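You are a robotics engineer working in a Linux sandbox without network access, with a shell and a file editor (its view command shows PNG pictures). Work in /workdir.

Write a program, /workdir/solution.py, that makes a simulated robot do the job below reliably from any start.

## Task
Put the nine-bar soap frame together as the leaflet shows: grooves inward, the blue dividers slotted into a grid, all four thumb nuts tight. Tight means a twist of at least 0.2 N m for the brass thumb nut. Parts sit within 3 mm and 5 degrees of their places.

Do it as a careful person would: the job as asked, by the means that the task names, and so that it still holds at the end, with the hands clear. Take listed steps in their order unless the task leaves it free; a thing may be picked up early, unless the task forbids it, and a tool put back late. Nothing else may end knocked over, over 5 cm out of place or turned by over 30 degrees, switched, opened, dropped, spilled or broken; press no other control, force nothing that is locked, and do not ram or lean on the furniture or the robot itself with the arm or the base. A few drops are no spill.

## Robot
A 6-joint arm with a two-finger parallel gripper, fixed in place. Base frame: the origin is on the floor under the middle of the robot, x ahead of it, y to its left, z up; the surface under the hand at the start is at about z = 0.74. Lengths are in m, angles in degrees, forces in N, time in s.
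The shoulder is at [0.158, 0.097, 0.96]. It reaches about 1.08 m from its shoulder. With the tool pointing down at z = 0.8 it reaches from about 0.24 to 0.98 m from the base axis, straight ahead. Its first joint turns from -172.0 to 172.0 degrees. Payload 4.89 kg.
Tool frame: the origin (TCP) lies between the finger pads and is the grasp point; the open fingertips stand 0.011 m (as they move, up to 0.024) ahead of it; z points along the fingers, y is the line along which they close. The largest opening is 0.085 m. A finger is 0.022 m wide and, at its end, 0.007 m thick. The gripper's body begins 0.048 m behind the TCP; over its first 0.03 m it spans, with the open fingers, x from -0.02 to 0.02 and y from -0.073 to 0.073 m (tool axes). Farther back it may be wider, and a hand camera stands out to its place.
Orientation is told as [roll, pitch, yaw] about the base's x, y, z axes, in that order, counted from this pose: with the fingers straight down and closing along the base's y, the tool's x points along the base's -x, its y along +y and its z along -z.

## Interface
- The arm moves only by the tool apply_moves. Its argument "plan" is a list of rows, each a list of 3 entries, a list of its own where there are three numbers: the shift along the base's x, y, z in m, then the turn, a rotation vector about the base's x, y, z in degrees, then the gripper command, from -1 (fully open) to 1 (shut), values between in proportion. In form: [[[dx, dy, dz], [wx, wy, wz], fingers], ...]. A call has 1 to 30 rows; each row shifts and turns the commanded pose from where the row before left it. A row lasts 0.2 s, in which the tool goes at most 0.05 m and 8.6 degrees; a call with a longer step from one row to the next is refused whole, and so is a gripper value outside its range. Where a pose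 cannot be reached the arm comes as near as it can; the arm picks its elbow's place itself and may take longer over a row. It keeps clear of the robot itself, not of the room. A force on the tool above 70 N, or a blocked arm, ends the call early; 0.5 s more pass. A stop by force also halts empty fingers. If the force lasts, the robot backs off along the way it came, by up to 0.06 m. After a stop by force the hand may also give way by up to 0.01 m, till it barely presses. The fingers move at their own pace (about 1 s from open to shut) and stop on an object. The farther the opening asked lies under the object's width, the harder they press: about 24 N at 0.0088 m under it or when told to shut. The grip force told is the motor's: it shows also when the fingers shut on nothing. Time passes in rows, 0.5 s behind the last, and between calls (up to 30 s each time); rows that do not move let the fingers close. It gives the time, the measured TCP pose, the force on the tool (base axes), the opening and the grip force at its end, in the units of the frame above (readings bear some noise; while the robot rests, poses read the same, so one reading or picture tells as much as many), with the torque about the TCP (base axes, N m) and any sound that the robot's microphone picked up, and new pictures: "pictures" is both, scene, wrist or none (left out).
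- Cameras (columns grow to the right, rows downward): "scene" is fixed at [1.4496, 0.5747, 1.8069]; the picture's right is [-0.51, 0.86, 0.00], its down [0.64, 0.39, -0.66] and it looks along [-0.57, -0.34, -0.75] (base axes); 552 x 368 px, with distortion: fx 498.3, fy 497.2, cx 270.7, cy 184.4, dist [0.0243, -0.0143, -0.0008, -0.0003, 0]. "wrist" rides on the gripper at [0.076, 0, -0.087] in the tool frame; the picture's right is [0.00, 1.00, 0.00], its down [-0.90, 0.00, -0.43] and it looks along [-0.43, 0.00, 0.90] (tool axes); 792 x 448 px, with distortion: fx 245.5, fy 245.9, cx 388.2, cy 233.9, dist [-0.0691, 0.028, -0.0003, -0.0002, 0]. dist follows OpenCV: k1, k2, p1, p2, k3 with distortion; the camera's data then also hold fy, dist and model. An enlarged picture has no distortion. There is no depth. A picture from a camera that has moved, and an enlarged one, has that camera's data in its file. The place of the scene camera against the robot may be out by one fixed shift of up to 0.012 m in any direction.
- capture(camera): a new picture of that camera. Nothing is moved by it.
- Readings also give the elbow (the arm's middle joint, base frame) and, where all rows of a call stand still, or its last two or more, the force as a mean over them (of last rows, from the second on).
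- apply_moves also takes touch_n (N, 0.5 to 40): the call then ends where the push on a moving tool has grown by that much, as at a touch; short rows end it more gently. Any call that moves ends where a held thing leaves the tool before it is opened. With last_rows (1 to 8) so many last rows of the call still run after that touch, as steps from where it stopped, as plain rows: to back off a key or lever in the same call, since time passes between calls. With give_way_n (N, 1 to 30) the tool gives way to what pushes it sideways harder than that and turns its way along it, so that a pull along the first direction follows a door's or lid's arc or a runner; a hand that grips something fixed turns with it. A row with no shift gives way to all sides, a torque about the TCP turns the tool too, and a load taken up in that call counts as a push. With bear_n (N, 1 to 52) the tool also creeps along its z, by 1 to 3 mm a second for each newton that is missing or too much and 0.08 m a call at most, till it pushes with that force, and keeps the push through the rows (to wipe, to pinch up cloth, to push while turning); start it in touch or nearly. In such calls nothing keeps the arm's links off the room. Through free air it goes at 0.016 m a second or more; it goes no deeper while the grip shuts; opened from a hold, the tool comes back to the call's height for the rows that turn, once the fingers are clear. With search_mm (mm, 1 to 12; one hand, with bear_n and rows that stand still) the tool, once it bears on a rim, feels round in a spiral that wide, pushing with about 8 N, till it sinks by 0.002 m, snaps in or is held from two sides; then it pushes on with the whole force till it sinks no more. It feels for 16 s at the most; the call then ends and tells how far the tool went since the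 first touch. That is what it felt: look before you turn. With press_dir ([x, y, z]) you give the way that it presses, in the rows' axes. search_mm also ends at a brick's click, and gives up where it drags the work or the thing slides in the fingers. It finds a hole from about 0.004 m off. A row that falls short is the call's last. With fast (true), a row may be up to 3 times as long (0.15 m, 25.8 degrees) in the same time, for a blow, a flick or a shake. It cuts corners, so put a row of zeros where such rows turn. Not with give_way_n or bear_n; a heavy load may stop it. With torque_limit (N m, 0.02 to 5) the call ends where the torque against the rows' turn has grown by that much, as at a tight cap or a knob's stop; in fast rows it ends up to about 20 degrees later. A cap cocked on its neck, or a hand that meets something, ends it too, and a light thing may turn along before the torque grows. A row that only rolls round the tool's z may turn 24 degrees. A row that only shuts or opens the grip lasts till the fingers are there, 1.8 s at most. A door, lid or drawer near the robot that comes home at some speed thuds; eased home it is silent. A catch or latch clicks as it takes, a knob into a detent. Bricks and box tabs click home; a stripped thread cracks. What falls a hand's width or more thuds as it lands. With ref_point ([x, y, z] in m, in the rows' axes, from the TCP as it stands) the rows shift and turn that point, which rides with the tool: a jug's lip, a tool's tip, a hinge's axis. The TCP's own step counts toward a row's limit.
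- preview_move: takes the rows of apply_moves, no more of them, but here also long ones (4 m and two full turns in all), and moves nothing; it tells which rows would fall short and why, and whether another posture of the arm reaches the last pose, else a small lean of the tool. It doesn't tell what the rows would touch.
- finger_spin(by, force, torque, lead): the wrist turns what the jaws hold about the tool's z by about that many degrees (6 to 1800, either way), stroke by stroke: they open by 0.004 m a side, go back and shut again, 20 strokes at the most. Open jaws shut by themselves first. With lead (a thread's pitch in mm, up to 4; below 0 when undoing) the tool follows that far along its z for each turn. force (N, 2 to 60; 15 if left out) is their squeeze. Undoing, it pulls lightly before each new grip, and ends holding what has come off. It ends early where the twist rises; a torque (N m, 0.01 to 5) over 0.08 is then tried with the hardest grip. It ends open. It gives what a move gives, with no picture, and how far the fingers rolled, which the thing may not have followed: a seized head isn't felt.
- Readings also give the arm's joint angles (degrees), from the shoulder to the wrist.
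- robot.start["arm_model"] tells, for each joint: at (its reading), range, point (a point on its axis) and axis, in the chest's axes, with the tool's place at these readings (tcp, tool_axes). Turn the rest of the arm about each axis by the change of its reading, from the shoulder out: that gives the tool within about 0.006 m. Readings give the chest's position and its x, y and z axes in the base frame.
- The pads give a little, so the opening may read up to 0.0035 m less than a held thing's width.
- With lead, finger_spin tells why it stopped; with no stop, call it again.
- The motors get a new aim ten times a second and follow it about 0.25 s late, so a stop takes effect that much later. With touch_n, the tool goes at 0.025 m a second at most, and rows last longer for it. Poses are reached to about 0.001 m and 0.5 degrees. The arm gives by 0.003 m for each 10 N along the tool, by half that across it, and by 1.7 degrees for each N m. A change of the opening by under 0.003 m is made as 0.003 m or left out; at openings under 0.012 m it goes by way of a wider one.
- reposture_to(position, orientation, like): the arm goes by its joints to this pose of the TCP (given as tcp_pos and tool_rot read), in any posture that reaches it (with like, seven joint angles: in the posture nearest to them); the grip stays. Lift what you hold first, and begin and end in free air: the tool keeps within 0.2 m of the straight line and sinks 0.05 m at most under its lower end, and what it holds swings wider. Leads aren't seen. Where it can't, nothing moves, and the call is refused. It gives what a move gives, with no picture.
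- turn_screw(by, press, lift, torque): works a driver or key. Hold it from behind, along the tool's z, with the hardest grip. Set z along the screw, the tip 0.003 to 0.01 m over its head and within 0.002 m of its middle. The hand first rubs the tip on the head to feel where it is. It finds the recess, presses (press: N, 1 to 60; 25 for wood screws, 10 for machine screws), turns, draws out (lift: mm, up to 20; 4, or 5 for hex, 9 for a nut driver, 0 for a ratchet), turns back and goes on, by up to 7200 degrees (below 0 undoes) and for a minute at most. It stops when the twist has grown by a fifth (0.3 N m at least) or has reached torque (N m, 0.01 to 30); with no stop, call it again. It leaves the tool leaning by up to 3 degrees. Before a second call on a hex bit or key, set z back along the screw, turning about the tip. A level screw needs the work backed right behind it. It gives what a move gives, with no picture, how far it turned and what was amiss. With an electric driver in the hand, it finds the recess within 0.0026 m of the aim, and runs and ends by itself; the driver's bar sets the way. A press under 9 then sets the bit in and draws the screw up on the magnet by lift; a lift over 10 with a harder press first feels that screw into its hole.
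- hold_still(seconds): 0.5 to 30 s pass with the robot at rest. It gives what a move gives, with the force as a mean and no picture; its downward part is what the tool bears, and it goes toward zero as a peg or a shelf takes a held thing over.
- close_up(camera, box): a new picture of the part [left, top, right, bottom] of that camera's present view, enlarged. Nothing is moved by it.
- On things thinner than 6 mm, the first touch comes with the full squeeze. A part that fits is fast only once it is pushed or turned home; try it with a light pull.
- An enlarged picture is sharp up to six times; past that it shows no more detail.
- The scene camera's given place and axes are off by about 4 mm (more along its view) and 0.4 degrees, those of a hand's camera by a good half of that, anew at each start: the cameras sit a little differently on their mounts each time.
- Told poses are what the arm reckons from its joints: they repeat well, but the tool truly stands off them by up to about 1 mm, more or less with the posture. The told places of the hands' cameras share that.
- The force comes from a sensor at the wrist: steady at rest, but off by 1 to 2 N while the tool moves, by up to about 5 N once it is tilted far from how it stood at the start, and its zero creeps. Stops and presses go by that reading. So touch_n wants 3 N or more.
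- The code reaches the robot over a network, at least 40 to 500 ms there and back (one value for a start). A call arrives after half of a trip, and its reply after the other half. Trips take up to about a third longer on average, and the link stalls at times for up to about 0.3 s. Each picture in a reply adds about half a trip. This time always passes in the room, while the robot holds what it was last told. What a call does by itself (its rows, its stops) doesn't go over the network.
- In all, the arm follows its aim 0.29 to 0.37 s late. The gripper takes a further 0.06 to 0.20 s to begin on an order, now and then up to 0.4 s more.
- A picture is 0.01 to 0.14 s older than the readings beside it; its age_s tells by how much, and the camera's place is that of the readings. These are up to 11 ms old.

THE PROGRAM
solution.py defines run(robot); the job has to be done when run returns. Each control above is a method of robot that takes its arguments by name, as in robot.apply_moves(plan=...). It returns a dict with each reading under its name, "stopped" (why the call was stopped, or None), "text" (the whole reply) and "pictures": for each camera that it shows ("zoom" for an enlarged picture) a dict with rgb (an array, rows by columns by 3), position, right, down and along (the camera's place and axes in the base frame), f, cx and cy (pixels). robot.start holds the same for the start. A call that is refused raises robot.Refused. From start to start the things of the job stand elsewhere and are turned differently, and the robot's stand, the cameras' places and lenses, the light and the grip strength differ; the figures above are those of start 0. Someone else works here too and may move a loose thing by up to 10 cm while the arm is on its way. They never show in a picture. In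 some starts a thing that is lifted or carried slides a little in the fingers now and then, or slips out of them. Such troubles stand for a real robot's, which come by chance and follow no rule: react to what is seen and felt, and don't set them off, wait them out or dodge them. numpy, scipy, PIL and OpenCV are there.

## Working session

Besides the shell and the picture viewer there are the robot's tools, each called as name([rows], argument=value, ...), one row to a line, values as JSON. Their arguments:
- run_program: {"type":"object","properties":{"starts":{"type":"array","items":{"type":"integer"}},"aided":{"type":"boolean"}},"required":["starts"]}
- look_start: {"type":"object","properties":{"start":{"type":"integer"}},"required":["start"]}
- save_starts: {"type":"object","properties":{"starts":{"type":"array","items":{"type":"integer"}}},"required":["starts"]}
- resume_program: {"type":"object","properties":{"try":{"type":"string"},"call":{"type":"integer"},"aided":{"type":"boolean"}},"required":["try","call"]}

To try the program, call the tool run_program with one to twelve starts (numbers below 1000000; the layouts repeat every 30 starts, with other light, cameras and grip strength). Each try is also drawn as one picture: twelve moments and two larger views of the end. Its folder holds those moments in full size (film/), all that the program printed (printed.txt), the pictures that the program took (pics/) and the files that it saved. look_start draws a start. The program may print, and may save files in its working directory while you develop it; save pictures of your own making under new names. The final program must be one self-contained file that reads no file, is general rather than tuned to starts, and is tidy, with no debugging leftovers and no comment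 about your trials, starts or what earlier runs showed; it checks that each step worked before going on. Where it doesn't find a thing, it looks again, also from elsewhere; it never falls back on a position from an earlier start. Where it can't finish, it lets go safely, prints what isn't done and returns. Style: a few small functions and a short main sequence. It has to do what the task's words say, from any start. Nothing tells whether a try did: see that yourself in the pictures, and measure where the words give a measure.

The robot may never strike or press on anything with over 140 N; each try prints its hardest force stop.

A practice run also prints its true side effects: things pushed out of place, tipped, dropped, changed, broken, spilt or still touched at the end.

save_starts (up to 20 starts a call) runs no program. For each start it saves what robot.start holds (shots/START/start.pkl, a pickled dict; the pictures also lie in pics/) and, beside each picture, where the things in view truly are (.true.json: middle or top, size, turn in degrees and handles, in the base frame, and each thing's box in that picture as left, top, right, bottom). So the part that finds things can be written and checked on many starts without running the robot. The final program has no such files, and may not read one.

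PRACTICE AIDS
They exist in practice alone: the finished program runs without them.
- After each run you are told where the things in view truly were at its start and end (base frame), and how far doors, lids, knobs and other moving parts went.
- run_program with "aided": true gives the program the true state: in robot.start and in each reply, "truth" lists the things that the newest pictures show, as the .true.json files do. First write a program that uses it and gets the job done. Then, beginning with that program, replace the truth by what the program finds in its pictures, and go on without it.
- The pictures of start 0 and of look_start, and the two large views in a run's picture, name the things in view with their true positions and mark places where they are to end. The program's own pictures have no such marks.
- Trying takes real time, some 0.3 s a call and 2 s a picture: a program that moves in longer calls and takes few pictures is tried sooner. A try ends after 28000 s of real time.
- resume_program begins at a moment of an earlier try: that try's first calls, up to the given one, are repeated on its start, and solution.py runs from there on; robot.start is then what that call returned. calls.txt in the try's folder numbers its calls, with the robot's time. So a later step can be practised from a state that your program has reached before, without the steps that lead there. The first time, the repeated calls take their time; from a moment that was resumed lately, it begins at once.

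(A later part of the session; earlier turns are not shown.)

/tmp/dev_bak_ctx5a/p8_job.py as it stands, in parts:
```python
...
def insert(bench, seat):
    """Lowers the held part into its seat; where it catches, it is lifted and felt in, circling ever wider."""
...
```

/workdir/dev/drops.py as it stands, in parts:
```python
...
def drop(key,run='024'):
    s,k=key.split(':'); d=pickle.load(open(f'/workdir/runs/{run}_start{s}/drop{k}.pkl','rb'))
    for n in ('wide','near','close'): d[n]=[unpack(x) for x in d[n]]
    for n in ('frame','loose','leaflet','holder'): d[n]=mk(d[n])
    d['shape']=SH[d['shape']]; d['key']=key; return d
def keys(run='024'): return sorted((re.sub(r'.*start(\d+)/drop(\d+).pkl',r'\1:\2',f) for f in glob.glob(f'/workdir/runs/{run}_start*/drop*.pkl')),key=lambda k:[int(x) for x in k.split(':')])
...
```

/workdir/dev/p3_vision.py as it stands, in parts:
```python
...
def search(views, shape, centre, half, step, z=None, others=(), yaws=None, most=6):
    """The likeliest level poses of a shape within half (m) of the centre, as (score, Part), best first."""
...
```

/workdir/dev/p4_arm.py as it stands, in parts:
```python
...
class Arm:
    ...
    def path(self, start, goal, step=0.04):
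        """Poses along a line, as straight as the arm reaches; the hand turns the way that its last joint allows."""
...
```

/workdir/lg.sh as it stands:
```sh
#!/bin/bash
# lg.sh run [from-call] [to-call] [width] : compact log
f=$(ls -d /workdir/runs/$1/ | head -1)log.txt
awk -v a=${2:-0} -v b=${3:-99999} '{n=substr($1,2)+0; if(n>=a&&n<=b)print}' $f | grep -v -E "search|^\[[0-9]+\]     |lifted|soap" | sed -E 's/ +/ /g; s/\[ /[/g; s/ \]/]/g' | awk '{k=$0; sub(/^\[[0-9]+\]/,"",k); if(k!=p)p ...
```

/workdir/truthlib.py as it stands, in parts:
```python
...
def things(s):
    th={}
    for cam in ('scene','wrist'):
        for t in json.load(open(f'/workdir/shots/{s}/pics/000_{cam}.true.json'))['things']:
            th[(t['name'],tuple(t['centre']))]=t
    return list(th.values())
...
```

```bash
cd /workdir; F='settle|frame \[|check |TRUE held|grip |early'; echo 1; ./lg.sh 025_start1 430 510 190 | grep -v -E "$F" | head -30;  ./lg.sh 025_start1 60 95 190 | grep -v -E "settle" | head -40; for s in 1 2 3 4 5 6 8 9 11 12 17; do echo -n "$s: "; grep -E "descend .* of 12.5" runs/025_start$s/log.txt | awk '{printf "%s ",$3}'; echo; done
```

```text
1
[436] approach thumb nut (0, 0, -20) room 9 cost 16 1.0 [1058.1 59.6 756.] yaw 0.00 [0.37 1.79 0.] 0.0 w 26
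[440] approach thumb nut (0, 0, -20) room 9 cost 16 0.95 [1057.8 59.4 756.] yaw 0.00 [-0.22 -0.17 0.] 0.0 w 26
[441] closed 0.0256 25.0 [-0.1, 0.0, 1.5] [0.0, -0.03, 0.01]
[445] STOP stopped in row 14: the held thing left the tool; the commanded pose is now the measured one [0.7908, 0.1592, 0.8686] 0.0
[445] SOUND ['heard: thud']
[445] TRUE new brass thumb nut [0.827, 0.139, 0.755] 101.0 tilt 127 [0.738, 0.772]
[445] TROUBLE the arm was stopped on its way: stopped in row 14: the held thing left the tool; the commanded pose is now the measured one
[457] outline 6 [0.29 3.45 6.87 115.63 13.64]
[457] stray nut [0.83 0.14 0.75] [0.41 0.53]
[457] stray nut [0.83 0.14 0.75] [0. 0.]
[463] outline 26 [-0.54 3. 7.05 116.02 59.75]
[463] stray nut [0.83 0.14 0.75] [0.55 0.63]
[463] stray nut [0.83 0.14 0.75] [0.93 0.5]
[463] found thumb nut [826.46 138.76 755.54] [116.02 59.75 -0.] 
[466] approach thumb nut (-8, 0, -50) room 2 cost 281 0.69 [827.3 137.3 750.3] yaw 45.74 [-1.99 3.91 -0.] 0.0 w 26
[470] approach thumb nut (-8, 0, -50) room 2 cost 281 1.0 [826. 139.2 750.3] yaw 45.74 [-1.22 1.97 0.] 0.0 w 26
[471] closed 0.0137 25.1 [-0.5, 3.9, 2.5] [0.06, -0.05, 0.03]
[474] TROUBLE the fingers did not get hold of the thumb nut
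[486] outline 2 [0.26 1. 7.74 -74.52 157.4]
[486] stray nut [0.83 0.14 0.75] [0.56 0.63]
[486] stray nut [0.83 0.14 0.75] [0.67 0.61]
[492] outline 22 [-0.76 2.65 7.63 116.3 62.63]
[492] stray nut [0.83 0.14 0.75] [0.55 0.65]
[492] stray nut [0.83 0.14 0.75] [0.93 0.54]
[492] found thumb nut [826.73 139.14 756.13] [116.3 62.63 -0.] 
[492] TROUBLE no thumb nut is to be seen within reach
[498] TROUBLE no thumb nut is to be seen within reach
[504] TROUBLE no thumb nut is to be seen within reach
[60] TRUE held long wall top [-1. 0. -8.] tilt 0 tool [0.3, 0.1, 15.0] z [0.82, 0.871]
[60] grip 1.0 [-0.06 -0.13 -0.3 -0. -0.18 0.] now [-0.05 0.13 -8.] width 20.2
[61] TRUE held long wall top [-0. 1. -8.] tilt 0 tool [0.3, 0.2, 0.4] z [0.867, 0.918]
[62] TRUE held long wall top [-1. -0. -8.] tilt 0 tool [0.3, 0.2, 0.4] z [0.867, 0.918]
[62] frame [0.98 0.67] [-0.13 1.27 0.84 -0. 0. -0.19]
[63] TRUE held long wall top [-1. 0. -9.] tilt 0 tool [0.3, 0.2, 0.4] z [0.835, 0.886]
[64] grip 1.0 [0.01 -0. -0.26 0.01 -0.12 -0.03] now [-0.05 0.13 -7.74] width 20.2
[65] TRUE held long wall top [-1. 1. -9.] tilt 0 tool [0.3, 0.2, 0.4] z [0.823, 0.874]
[66] TRUE held long wall top [-1. 0. -8.] tilt 0 tool [0.0, -0.2, 0.3] z [0.823, 0.875]
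[67] TRUE held long wall top [-0. 0. -9.] tilt 0 tool [0.0, -0.2, -0.1] z [0.823, 0.874]
[68] TRUE held long wall top [-1. 0. -8.] tilt 0 tool [0.0, -0.2, 0.0] z [0.823, 0.875]
[69] TRUE held long wall top [-1. -0. -8.] tilt 0 tool [0.0, -0.1, 0.3] z [0.823, 0.875]
[70] TRUE held long wall top [-1. -0. -8.] tilt 0 tool [0.0, -0.2, 0.3] z [0.823, 0.874]
[72] TRUE held long wall top [-1. 1. -8.] tilt 0 tool [0.0, -0.2, 0.3] z [0.823, 0.875]
[73] TRUE held long wall top [-0. -1. -9.] tilt 2 tool [0.0, 0.3, 0.3] z [0.809, 0.868]
[73] descend 10.3 of 11.0 None [0.7, 0.0, 0.0] [-0.03, 0.25, 0.01] [-0.17 0.2 10.3 0. 0.5 0.]
[74] TRUE held long wall top [-0. -1. -9.] tilt 2 tool [0.0, 0.3, 0.3] z [0.809, 0.868]
[74] grip 1.0 [-0.61 -0.05 0.78 0.02 -1.04 -0.12] now [-0.66 0.18 -8.52] width 20.2
[75] TRUE held long wall top [-1. -0. -8.] tilt 5 tool [0.2, -0.4, 0.3] z [0.795, 0.869]
[75] descend 6.6 of 51.7 stopped in row 6: [0.6, 0.2, 1.8] [-0.05, 0.2, -0.03] [-0.43 -0.3 6.6 -0.2 -0.7 -0.]
[76] TRUE held long wall top [-1. -0. -8.] tilt 5 tool [0.2, -0.6, 0.3] z [0.795, 0.869]
[76] descend 0.0 of 52.1 stopped in row 4: [0.6, 0.0, -0.3] [-0.04, -0.24, -0.01] [0.1 0. -0. 0. -0.2 -0.]
[77] TRUE held long wall top [-1. -0. -9.] tilt 5 tool [0.2, 0.8, 0.3] z [0.794, 0.869]
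[77] press [0.7855, 0.1121, 0.8484] [0.2, 0.6, 9.7] None
[78] TRUE new long wall [0.786, 0.112, 0.832] -180.0 tilt 5 [0.794, 0.869]
[79] SHORT [1.72 -0.01 5.72 0.1 0.5 0.]
[83] frame [0.58 0.56] [0. -0.68 -0.29 -0.01 0.01 0.07]
[83] check long wall [0.99 0.93] [0.75 0.04 0.17 -0.68 -0. -0.06] [0.28 0.05 0.29 0.05]
[83] check long wall [0.32 0.26] [0.25 -0.09 1.22 0.06 -1.55 -0.63] [-2.73 -2.7 5.14 5.16]
[85] descend 9.2 of 60.0 stopped in row 11: [-0.4, 0.3, 1.3] [-0.04, -0.09, 0.02] [-0.2 -0.01 9.2 -0. 0. 0.]
[86] SHORT [-0.16 4.3 -8.5 -1.3 0.1 0.03]
[87] SHORT [0.34 3.8 -8.4 -0.6 -0.1 0.03]
[87] TROUBLE the arm was stopped on its way: it fell short
[88] TRUE new long wall [0.784, 0.111, 0.781] -179.0 tilt 0 [0.756, 0.806]
[88] SHORT [-0.27 -8.2 17.5 2. 0.2 -0.29]
[94] frame [0.72 0.68] [-0.31 0.29 -0.2 -0. -0.01 0.2]
1: 10.4 11.1 11.3 
2: 11.3 12.2 11.2 12.0 
3: 11.9 10.9 
4: 10.8 11.7 11.4 10.8 
5: 11.1 11.3 11.2 11.4 
6: 10.7 11.1 11.3 11.2 
8: 10.3 11.2 10.5 11.7 
9: 5.6 6.2 10.7 5.4 7.0 5.1 5.1 
11: 11.3 10.6 11.7 
12: 10.9 11.4 11.8 10.4 
17: 11.2 11.6 12.0 10.4 
```

```bash
cd /workdir
cd dev; python3 - <<'E'
from drops import *
import scipy.cluster.hierarchy as h, sys
sys.path.insert(0,'..'); from truthlib import *
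for s in sorted({int(k.split(':')[0]) for k in keys()}):
    d=drop(f'{s}:0'); P=d['soap']
    if len(P)<2: print(s,len(P)); continue
    c=h.fcluster(h.linkage(P[:,:2],'single'),.009,'distance')
    print(s,[(int((c==i).sum()),*np.round(P[c==i,:2].mean(0),2).tolist()) for i in np.unique(c)][:12],'| true',[t['centre'][:2] for t in things(s) if 'soap bar' in t['name']])
E
cd ..; for s in 0 1 2 3 4 5 6 8 9 11 12 17; do echo -n "$s: "; grep -A3 -E "descend .* of 11.0" runs/025_start$s/log.txt | grep -E "descend .* of 11.0|\] grip" | sed -E 's/\[ +/[/g; s/ +/ /g; s/ \]/]/g' | awk '/descend/{printf "(%s t%s ",$3,$(NF-1)} /grip/{printf "g%s) ",$8}'; echo; done; grep -E "approach short" runs/025_start{9,11}/log.txt | cut -c1-170
```

```text
0 [(33, 1.07, 0.23), (1, 1.15, -0.07)] | true []
6 [(123, 1.23, 0.14), (118, 1.23, 0.08), (120, 1.24, 0.02), (126, 1.23, -0.04), (164, 1.25, -0.16), (124, 1.23, -0.1)] | true []
9 [(16, 1.26, 0.03), (7, 1.29, -0.03), (1, 1.24, -0.03), (6, 1.3, -0.26), (1, 1.33, -0.25), (4, 1.24, -0.26), (7, 1.29, -0.2), (1, 1.24, -0.21), (4, 1.29, -0.14), (4, 1.3, -0.09), (5, 1.24, -0.14), (1, 1.24, -0.09)] | true []
12 [(7, 1.27, -0.12), (2, 1.19, 0.18), (3, 1.14, 0.17), (1, 1.16, 0.17), (39, 1.13, 0.07), (41, 1.13, 0.12), (10, 1.2, -0.12), (33, 1.12, 0.01), (46, 1.13, -0.1), (32, 1.13, -0.05), (1, 1.19, -0.06)] | true []
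16 [(15, 0.84, -0.15), (31, 0.79, -0.19), (32, 0.83, -0.23), (11, 0.88, -0.19), (1, 0.87, -0.2), (59, 0.77, -0.13), (73, 0.73, -0.08), (106, 0.69, -0.04), (10, 0.93, -0.23), (11, 0.98, -0.18), (1, 0.96, -0.2), (1, 0.89, -0.26)] | true [[0.699, -0.022], [0.743, -0.063]]
18 [(148, -0.05, 0.76), (111, -0.03, 0.64), (116, -0.03, 0.7), (108, -0.02, 0.46), (109, -0.03, 0.52), (112, -0.03, 0.58)] | true [[-0.036, 0.58], [-0.031, 0.52], [-0.029, 0.64]]
19 [(2, 0.27, 0.47), (9, 0.24, 0.5), (4, 0.28, 0.54), (1, 0.31, 0.51), (3, 0.35, 0.55), (5, 0.31, 0.59), (12, 0.41, 0.56), (1, 0.39, 0.59), (1, 0.36, 0.63), (2, 0.4, 0.73), (2, 0.4, 0.67), (1, 0.44, 0.63)] | true []
25 [(5, 1.11, 0.07), (32, 1.12, 0.13), (17, 1.19, 0.12), (2, 1.15, 0.12), (47, 1.13, 0.18), (21, 1.18, 0.19), (11, 1.26, -0.12), (13, 1.19, 0.06), (18, 1.18, 0.0), (24, 1.18, -0.06), (32, 1.18, -0.11)] | true []
27 [(33, 1.23, 0.13), (14, 1.24, 0.07), (1, 1.2, 0.07), (15, 1.24, 0.01), (2, 1.2, 0.01), (13, 1.31, -0.17), (27, 1.23, -0.17), (1, 1.27, -0.15), (21, 1.23, -0.05), (2, 1.26, -0.11), (29, 1.23, -0.11)] | true []
0: (11.3 t-0. g0.09) (10.4 t0. g-0.32) (10.9 t0. g-0.) (10.8 t-0. g-0.01) 
1: (11.5 t0. g0.18) (10.3 t0.5 g-1.04) (11.0 t-0. g-0.01) (11.5 t0. g-0.01) 
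2: (10.3 t0. g-0.05) (10.6 t0. g-0.01) (11.4 t-0. g0.) (10.5 t0. g-0.) 
3: (10.8 t0. g0.21) (11.0 t0. g0.02) (11.2 t-0. g-0.) (10.9 t0. g-0.) 
4: (11.2 t0. g0.04) (7.0 t0.2 (10.9 t0. g-0.12) (11.5 t0.1 g0.) (11.2 t-0. g0.) 
5: (11.4 t-0. g0.11) (11.1 t-0. g-0.08) (11.2 t0. g-0.01) (11.7 t0. g-0.01) 
6: (10.8 t-0. g0.) (10.9 t-0. g0.02) (11.3 t-0. g0.) (11.3 t0. g0.) 
8: (11.1 t0.1 g0.14) (11.2 t-0. g0.06) (11.4 t0. g-0.01) (10.3 t0. g-0.01) 
9: (11.0 t-0. g0.03) (11.2 t-0. g0.1) (10.7 t-0. g-0.01) (11.3 t-0. g-0.01) 
11: (10.6 t-0. g0.03) (10.9 t-0. g-0.06) (11.3 t0. g0.) (11.0 t0. g0.01) 
12: (10.7 t0. g0.27) (10.3 t0. g-0.04) (10.9 t0. g0.) (11.2 t-0. g0.) 
17: (10.3 t0. g0.04) (11.7 t0. g-0.) (11.3 t-0. g0.) (11.2 t-0. g-0.) 
runs/025_start9/log.txt:[198] approach short divider (0, 0, 0) room 123 cost 0 0.03 [699.1 344.8 812. ] yaw 0.85 [ 1.3  -0.05 -0.  ] 0.53 w 3
runs/025_start9/log.txt:[212] approach short divider (0, 0, 0) room 123 cost 0 1.0 [ 579.8 -111.   812. ] yaw 94.80 [ 0.77 -0.67 -0.  ] -0.03 w 3
runs/025_start9/log.txt:[217] approach short divider (0, 0, 0) room 123 cost 0 1.0 [ 579.9 -111.1  812. ] yaw 94.81 [ 0.07 -0.03 -0.  ] 0.01 w 3
runs/025_start9/log.txt:[252] approach short divider (0, 0, 0) room 123 cost 0 0.97 [ 548.  -112.3  812.2] yaw 93.52 [ 0.15 -0.45 -0.  ] 0.08 w 3
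runs/025_start9/log.txt:[255] approach short divider (0, 0, 0) room 123 cost 0 0.99 [ 548.4 -112.4  812.2] yaw 93.46 [ 0.36 -0.14 -0.  ] -0.06 w 3
runs/025_start11/log.txt:[173] approach short divider (0, 0, 0) room 123 cost 0 0.02 [615.2 410.9 812. ] yaw 0.66 [ 2.19 -0.03 -0.  ] 0.49 w 3
runs/025_start11/log.txt:[187] approach short divider (0, 0, 0) room 123 cost 0 0.96 [421.9 -84.6 812. ] yaw 94.85 [-0.64 -0.83 -0.  ] 0.04 w 3
runs/025_start11/log.txt:[191] approach short divider (0, 0, 0) room 123 cost 0 0.94 [421.8 -84.5 812. ] yaw 94.86 [-0.08  0.08 -0.  ] 0.01 w 3
runs/025_start11/log.txt:[228] approach short divider (0, 0, 0) room 122 cost 0 1.0 [456.2 -81.7 811.6] yaw 94.78 [-0.24 -0.02  0.  ] 0.0 w 3
runs/025_start11/log.txt:[231] approach short divider (0, 0, 0) room 122 cost 0 1.0 [455.9 -81.7 811.6] yaw 94.79 [-0.31 -0.01 -0.  ] 0.01 w 3
```

```bash
cd /workdir; for s in 9 11 4 8 12 5 17; do echo == $s; grep -E "search (short|long d)" runs/025_start$s/log.txt | sed -E "s/ +/ /g; s/\[ /[/g; s/ 812\. ?\]/]/g; s/'//g" | cut -c1-220; done; ./lg.sh 025_start1 78 96 200 | grep -v TRUE | tail -12; sed -n '85,88p' runs/025_start1/replies.txt | cut -c1-330
```

```text
== 9
[14] search long divider [(1.69, [647.3 -104.2] yaw 96.53), (1.64, [613.4 -108.] yaw 96.66), (0.69, [551. -142.1] yaw 96.58)]
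[14] search short divider [(1.66, [581.8 -111.5] yaw 96.54), (1.35, [697.8 344.8] yaw 0.31), (0.96, [548.5 -120.1] yaw 96.58)]
== 11
[14] search long divider [(1.67, [521.5 -75.4] yaw 94.80), (1.66, [487.6 -78.2] yaw 94.84), (1.17, [569.2 410.8] yaw 0.20)]
[14] search short divider [(1.6, [422.4 -83.7] yaw 94.84), (1.33, [613. 411.] yaw 0.17), (0.92, [455.8 -76.] yaw 94.81)]
== 4
[14] search long divider [(1.67, [562.5 56.9] yaw 81.35), (1.65, [596. 51.6] yaw 81.37), (1.32, [618.7 510.9] yaw 0.38)]
[14] search short divider [(1.6, [497.5 66.6] yaw 81.39), (1.15, [662.5 511.2] yaw 0.39), (0.69, [1255.6 -39.] yaw 177.37)]
== 8
[14] search long divider [(1.61, [492. -146.6] yaw 86.95), (1.56, [525.9 -148.4] yaw 86.96), (0.75, [459. -172.7] yaw 87.00)]
[14] search short divider [(1.69, [426.5 -143.2] yaw 87.02), (1.31, [555.3 341.8] yaw 0.39), (0.98, [461. -135.4] yaw 86.98)]
== 12
[14] search long divider [(1.69, [493.7 16.6] yaw 91.94), (1.61, [527.9 17.7] yaw 91.95), (1.02, [568.8 496.] yaw 0.19)]
[14] search short divider [(1.6, [428.1 14.2] yaw 91.96), (1.13, [612.8 496.1] yaw 0.10), (0.87, [462. 18.3] yaw 91.94)]
== 5
[14] search long divider [(1.62, [511.7 -98.2] yaw 89.96), (1.6, [545.9 -98.1] yaw 90.00), (0.73, [445.8 -71.] yaw 90.21)]
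[14] search short divider [(1.6, [480.1 -98.2] yaw 89.92), (1.5, [446.1 -98.] yaw 89.88), (1.14, [620.4 362.7] yaw 0.30)]
== 17
[14] search long divider [(1.55, [716.6 211.5] yaw 43.54), (1.52, [739.9 186.8] yaw 43.51), (0.68, [279.3 772.1] yaw 132.07)]
[14] search short divider [(1.27, [785.2 139.3] yaw 43.89), (0.98, [247.5 806.] yaw 133.23), (0.93, [758.9 161.6] yaw 43.56)]
[20] search short divider [(1.22, [786.5 138.3] yaw 41.36), (1.01, [762.2 164.] yaw 42.82), (0.81, [886.3 445.4] yaw 9.38)]
[26] search short divider [(1.39, [761.7 164.2] yaw 43.27), (1.38, [785.5 139.3] yaw 43.42), (0.84, [1091.2 138.2] yaw 134.90)]
[79] SHORT [1.72 -0.01 5.72 0.1 0.5 0.]
[83] frame [0.58 0.56] [0. -0.68 -0.29 -0.01 0.01 0.07]
[83] check long wall [0.99 0.93] [0.75 0.04 0.17 -0.68 -0. -0.06] [0.28 0.05 0.29 0.05]
[83] check long wall [0.32 0.26] [0.25 -0.09 1.22 0.06 -1.55 -0.63] [-2.73 -2.7 5.14 5.16]
[85] descend 9.2 of 60.0 stopped in row 11: [-0.4, 0.3, 1.3] [-0.04, -0.09, 0.02] [-0.2 -0.01 9.2 -0. 0. 0.]
[86] SHORT [-0.16 4.3 -8.5 -1.3 0.1 0.03]
[87] SHORT [0.34 3.8 -8.4 -0.6 -0.1 0.03]
[87] TROUBLE the arm was stopped on its way: it fell short
[88] SHORT [-0.27 -8.2 17.5 2. 0.2 -0.29]
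[94] frame [0.72 0.68] [-0.31 0.29 -0.2 -0. -0.01 0.2]
[85] apply_moves {'touch_n': 15} 30 cpu 40 time_s: 206.7 | tcp_pos: [0.889, 0.1117, 0.8717] | tool_rot: [0.1, 0.0, -90.5] | ft_force: [-0.4, 0.3, 1.3] | wrist_torque: [-0.04, -0.09, 0.02] | grip_width: 0.0 | gripper_force: 20.2 | joint angles: [-1.5, 54.3, 0.0, 49.7, 104.0, 90.0, 89.0] | elbow: [0.405, -0.0019, 1.2081] | joints 
[86] apply_moves {} 10 cpu 40 time_s: 209.5 | tcp_pos: [0.6844, 0.1109, 0.8893] | tool_rot: [1.3, 0.1, -90.6] | ft_force: [12.5, 1.6, 17.6] | mean force: [11.89, 1.25, 17.36] | wrist_torque: [0.0, -0.24, 0.0] | grip_width: 0.0 | gripper_force: 20.3 | joint angles: [-2.2, 25.9, 0.0, 97.1, 124.2, 89.9, 88.4] | elbow: [0.2459, 0.00
[87] apply_moves {} 4 cpu 40 time_s: 211.2 | tcp_pos: [0.6839, 0.1114, 0.8892] | tool_rot: [0.6, -0.1, -90.6] | ft_force: [19.1, 1.7, 33.0] | mean force: [18.96, 0.92, 32.13] | wrist_torque: [0.01, -0.38, 0.05] | grip_width: 0.0 | gripper_force: 19.8 | joint angles: [-2.0, 26.1, 0.0, 96.5, 123.3, 90.1, 88.5] | elbow: [0.247, -0.
[88] apply_moves {} 10 cpu 40 time_s: 214.2 | tcp_pos: [0.7766, 0.0232, 1.0625] | tool_rot: [-2.0, 0.2, -89.5] | ft_force: [-0.4, -0.1, -0.4] | mean force: [-0.07, -0.14, 0.54] | wrist_torque: [0.02, -0.07, 0.01] | grip_width: 0.0 | gripper_force: 19.5 | joint angles: [-8.9, 31.4, 0.0, 60.7, 90.1, 90.1, 80.7] | elbow: [0.28, -0.
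```

```bash
cd /workdir; ./lg.sh 025_start0 275 480 200 | grep -v -E "settle|frame \[|check |TRUE held|\] grip|descend|levelled" | head -40;  ./lg.sh 025_start3 15 135 200 | grep -v -E "settle|frame \[|check |TRUE held|\] grip|descend" | head -50
```

```text
[282] TROUBLE the short divider does not go into its place
[308] STOP stopped in row 8: the held thing left the tool; the commanded pose is now the measured one [0.6828, 0.1227, 0.9238] 0.0
[308] TRUE new short divider strip [0.7, 0.121, 0.776] 177.0 tilt 53 [0.755, 0.797]
[308] TROUBLE the arm was stopped on its way: stopped in row 8: the held thing left the tool; the commanded pose is now the measured one
[320] stray short divider 1.2 None
[322] approach short divider (0, 0, 0) room 17 cost 0 1.0 [385.2 90.7 812.] yaw 86.20 [0.78 0.23 0.] 0.1 w 3
[328] approach short divider (0, 0, 0) room 17 cost 0 1.0 [385.1 90.3 812.] yaw 86.07 [-0.15 -0.36 0.] -0.13 w 3
[329] closed 0.0027 19.5 [-0.3, 0.3, 0.4] [-0.02, -0.04, 0.0]
[330] STOP stopped in row 6: the held thing left the tool; the commanded pose is now the measured one [0.3846, 0.0908, 0.8568] 0.0
[330] TROUBLE the short divider is no longer in the hand
[342] stray short divider 1.83 (array([0.39, 0.09, 0.78]), array([0.23, -0.21, 86.26]))
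[348] stray short divider 1.88 (array([0.39, 0.09, 0.78]), array([0.07, -0.04, 86.26]))
[348] found short divider [385.42 90.34 780.6] [0.07 -0.04 86.26] 
[348] stray short divider 1.2 None
[350] approach short divider (0, 0, 0) room 18 cost 0 1.0 [385.5 89.7 812.6] yaw 86.27 [0.1 -0.62 -0.] 0.01 w 3
[353] approach short divider (0, 0, 0) room 18 cost 0 1.0 [385.8 89.8 812.6] yaw 86.27 [0.24 0.09 0.] -0.0 w 3
[354] closed 0.0027 19.3 [-0.1, 0.0, 1.6] [0.02, -0.03, 0.0]
[367] TRUE new end wall [0.807, 0.06, 0.781] 87.0 tilt 0 [0.756, 0.806]
[430] TRUE new long divider strip [0.696, 0.092, 0.788] 177.0 tilt 1 [0.756, 0.82]
[434] TROUBLE the short divider does not go into its place
[446] stray short divider 1.33 (array([0.72, 0.09, 0.79]), array([-0.01, -0.19, -3.05]))
[452] stray short divider 1.2 None
[458] stray short divider 1.2 None
[464] stray short divider 1.2 None
[470] stray short divider 1.2 None
[476] stray short divider 1.2 None
[16] approach long wall (0, -16, 0) room 40 cost 16 0.99 [1041.3 36.6 790.] yaw 81.38 [0.05 0.05 0.] -0.02 w 20
[19] approach long wall (0, -16, 0) room 40 cost 16 1.0 [1041.2 35.9 790.] yaw 81.24 [-0.06 -0.62 -0.] -0.13 w 20
[20] closed 0.0199 26.0 [-0.1, -0.1, 1.9] [0.02, 0.05, 0.04]
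[23] STOP stopped in row 11: the held thing left the tool; the commanded pose is now the measured one [0.8897, -0.0002, 0.8983] 0.0
[23] TRUE new long wall [0.969, -0.014, 0.766] 43.0 tilt 90 [0.74, 0.793]
[23] TRUE new brass thumb nut [0.973, 0.06, 0.75] 133.0 tilt 37 [0.734, 0.767]
[23] TRUE new brass thumb nut [0.912, -0.072, 0.753] 51.0 tilt 90 [0.734, 0.771]
[23] TROUBLE the arm was stopped on its way: stopped in row 11: the held thing left the tool; the commanded pose is now the measured one
[29] moved thumb nut [923.1 -64.4 756.] yaw 0.00
[29] moved thumb nut [965.5 52. 756.] yaw -0.00
[35] stray long wall 1.79 (array([0.97, -0.01, 0.77]), array([34.1 , -102.65, -97.08]))
[41] stray long wall 1.79 (array([0.97, -0.01, 0.77]), array([34.29, -102.73, -97.13]))
[41] found long wall [968.7 -13.54 766.92] [34.29 -102.73 -97.13] 
[41] outline 3 [-1.76 -2.03 1.32 8.65 34.2]
[41] stray nut [0.97 0.06 0.75] [0.57 0.76]
[47] outline 17 [1.17 1.02 -6.36 11.03 30.61]
[47] stray nut [0.97 0.06 0.76] [0.55 0.62]
[47] stray nut [0.97 0.06 0.76] [1. 0.53]
[47] found thumb nut [972. 61.39 751.49] [11.03 30.61 -0.] 
[73] approach long wall (-45, -32, -6) room 6 cost 46 1.0 [1102.9 24.2 790.] yaw -92.34 [0.34 0.37 -0.] -0.08 w 20
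[76] approach long wall (-45, -32, -6) room 6 cost 46 1.0 [1103. 23.8 790.] yaw -92.35 [0.04 -0.39 -0.] -0.01 w 20
[77] closed 0.0199 25.3 [1.7, 0.1, 2.2] [-0.07, -0.05, 0.07]
[79] set down long wall 1 [739.37 47.7 781.4] [-0.01 0.02 -165.1] [1, 1, 2]
[81] early -1.2
[82] TRUE new long wall [0.741, 0.048, 0.781] -165.0 tilt 0 [0.756, 0.806]
[85] approach long wall (0, 0, 0) room 56 cost 0 1.0 [740.3 47.8 806.] yaw -165.50 [0.9 0.13 0.] -0.4 w 20
[90] approach long wall (0, 0, 0) room 56 cost 0 1.0 [740.7 47.7 806.] yaw -165.48 [0.46 -0.09 -0.] 0.02 w 20
[91] closed 0.0199 25.8 [-0.7, 0.1, 1.1] [0.09, -0.43, 0.04]
[105] TRUE new long wall [0.74, -0.042, 0.781] 0.0 tilt 0 [0.756, 0.806]
[108] approach long wall (0, 0, 42) room 17 cost 141 1.0 [951.8 3.6 766.6] yaw -136.54 [0.34 -0.95 -0.] 0.11 w 50
[112] approach long wall (0, 0, 42) room 17 cost 141 0.9 [951.8 3.5 766.6] yaw -136.55 [-0.01 -0.17 -0.] -0.01 w 50
[113] closed 0.05 26.6 [0.8, 0.3, 0.3] [-0.06, 0.12, 0.05]
[114] set down long wall 132 [739.75 47.41 901.39] [11.69 -89.45 11.67] [132, 132, 144, 132, 348, 391, 391, 442]
[114] high 0.9963000000000001
[117] early 0.4
[118] TRUE new long wall [0.74, 0.046, 0.901] -168.0 tilt 90 [0.756, 1.046]
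[119] high 1.0849267303266985
[122] approach long wall (0, 0, -18) room 392 cost 31 1 [716. 39.5 901.] yaw -67.86 [0. 0. 0.] 0.0 w 20
[125] approach long wall (0, 0, -18) room 392 cost 31 1 [716. 39.5 901.] yaw -67.86 [0. 0. 0.] 0.0 w 20
[126] closed 0.0199 26.3 [2.2, 0.5, -1.3] [0.05, -0.08, 0.12]
[128] set down long wall 1 [739.74 47.44 781.39] [-0. 0.02 -165.12] [1, 1, 2]
[128] high 1.001163555001754
[131] early -1.1
[135] approach long wall (0, 0, 0) room 56 cost 0 1.0 [740.5 47.8 806.] yaw -165.29 [0.73 0.41 0.] -0.17 w 20
```

```bash
cd /workdir; cat > nutturn.py <<'E'
import sys,re,glob
for d in sorted(glob.glob(f'runs/{sys.argv[1]}_start*'),key=lambda d:int(d.split('start')[1])):
    N={}
    for l in open(d+'/log.txt'):
        m=re.search(r'TRUE new brass thumb nut \[(\S+), (\S+), (\S+)\] (\S+) tilt',l)
        if m and .81<float(m[3])<.825:
            k=next((k for k in N if abs(k[0]-float(m[1]))+abs(k[1]-float(m[2]))<.01),(float(m[1]),float(m[2]))); N.setdefault(k,[]).append((float(m[3]),float(m[4])))
    print(d.split('_')[1],[(k,v[0][1],[(z,round((y-v[0][1]+180)%360-180)) for z,y in v[1:] if z<.816]) for k,v in N.items()])
E
python3 nutturn.py 025 | cut -c1-330
```

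```text
start0 []
start1 [((0.917, -0.063), 89.0, [(0.814, -28)]), ((0.915, 0.113), 58.0, [(0.814, -24)]), ((0.653, 0.11), -53.0, [(0.814, -83)])]
start2 [((0.859, 0.13), 94.0, [(0.814, -24)]), ((0.597, 0.13), -85.0, [(0.814, -24)]), ((0.859, -0.047), 64.0, [(0.814, -25)]), ((0.597, -0.046), -158.0, [(0.814, -25)])]
start3 [((0.871, 0.135), 26.0, [(0.814, -26)]), ((0.609, 0.135), -125.0, [(0.814, -26)])]
start4 [((0.921, 0.135), -89.0, [(0.814, -34)]), ((0.659, 0.135), 53.0, [(0.814, -34)]), ((0.659, -0.04), -120.0, [(0.814, 83)]), ((0.921, -0.04), -144.0, [(0.814, -36)])]
start5 [((0.624, -0.184), 138.0, [(0.814, -36)]), ((0.627, -0.008), 116.0, [(0.814, -35)]), ((0.885, -0.19), 1.0, [(0.814, -33)]), ((0.889, -0.014), -131.0, [(0.814, -27)])]
start6 [((0.933, -0.074), -76.0, [(0.814, -27)]), ((0.672, -0.096), -69.0, [(0.814, -35)]), ((0.657, 0.08), 15.0, [(0.814, -35)]), ((0.918, 0.102), 62.0, [(0.814, -36)])]
start8 [((0.837, -0.026), -19.0, [(0.814, -35)]), ((0.575, -0.028), 174.0, [(0.814, -35)]), ((0.839, -0.202), 163.0, [(0.814, -34)]), ((0.576, -0.204), 175.0, [(0.814, -33)])]
start9 [((0.678, -0.195), -130.0, [(0.814, -35)])]
start11 [((0.596, -0.135), 6.0, [(0.814, 79)]), ((0.858, -0.133), 130.0, [(0.814, -35)]), ((0.595, 0.041), -121.0, [(0.814, -34)])]
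start12 [((0.859, -0.05), -56.0, [(0.814, -33)]), ((0.855, 0.126), -65.0, [(0.814, -31)]), ((0.593, 0.12), -126.0, [(0.814, -32)]), ((0.597, -0.056), 53.0, [(0.814, -34)])]
start17 [((0.741, 0.316), -67.0, [(0.814, -29)]), ((0.432, 0.382), -49.0, [(0.814, -27)]), ((0.558, 0.504), 122.0, [(0.814, -26)]), ((0.614, 0.194), -77.0, [(0.814, -28)])]
```

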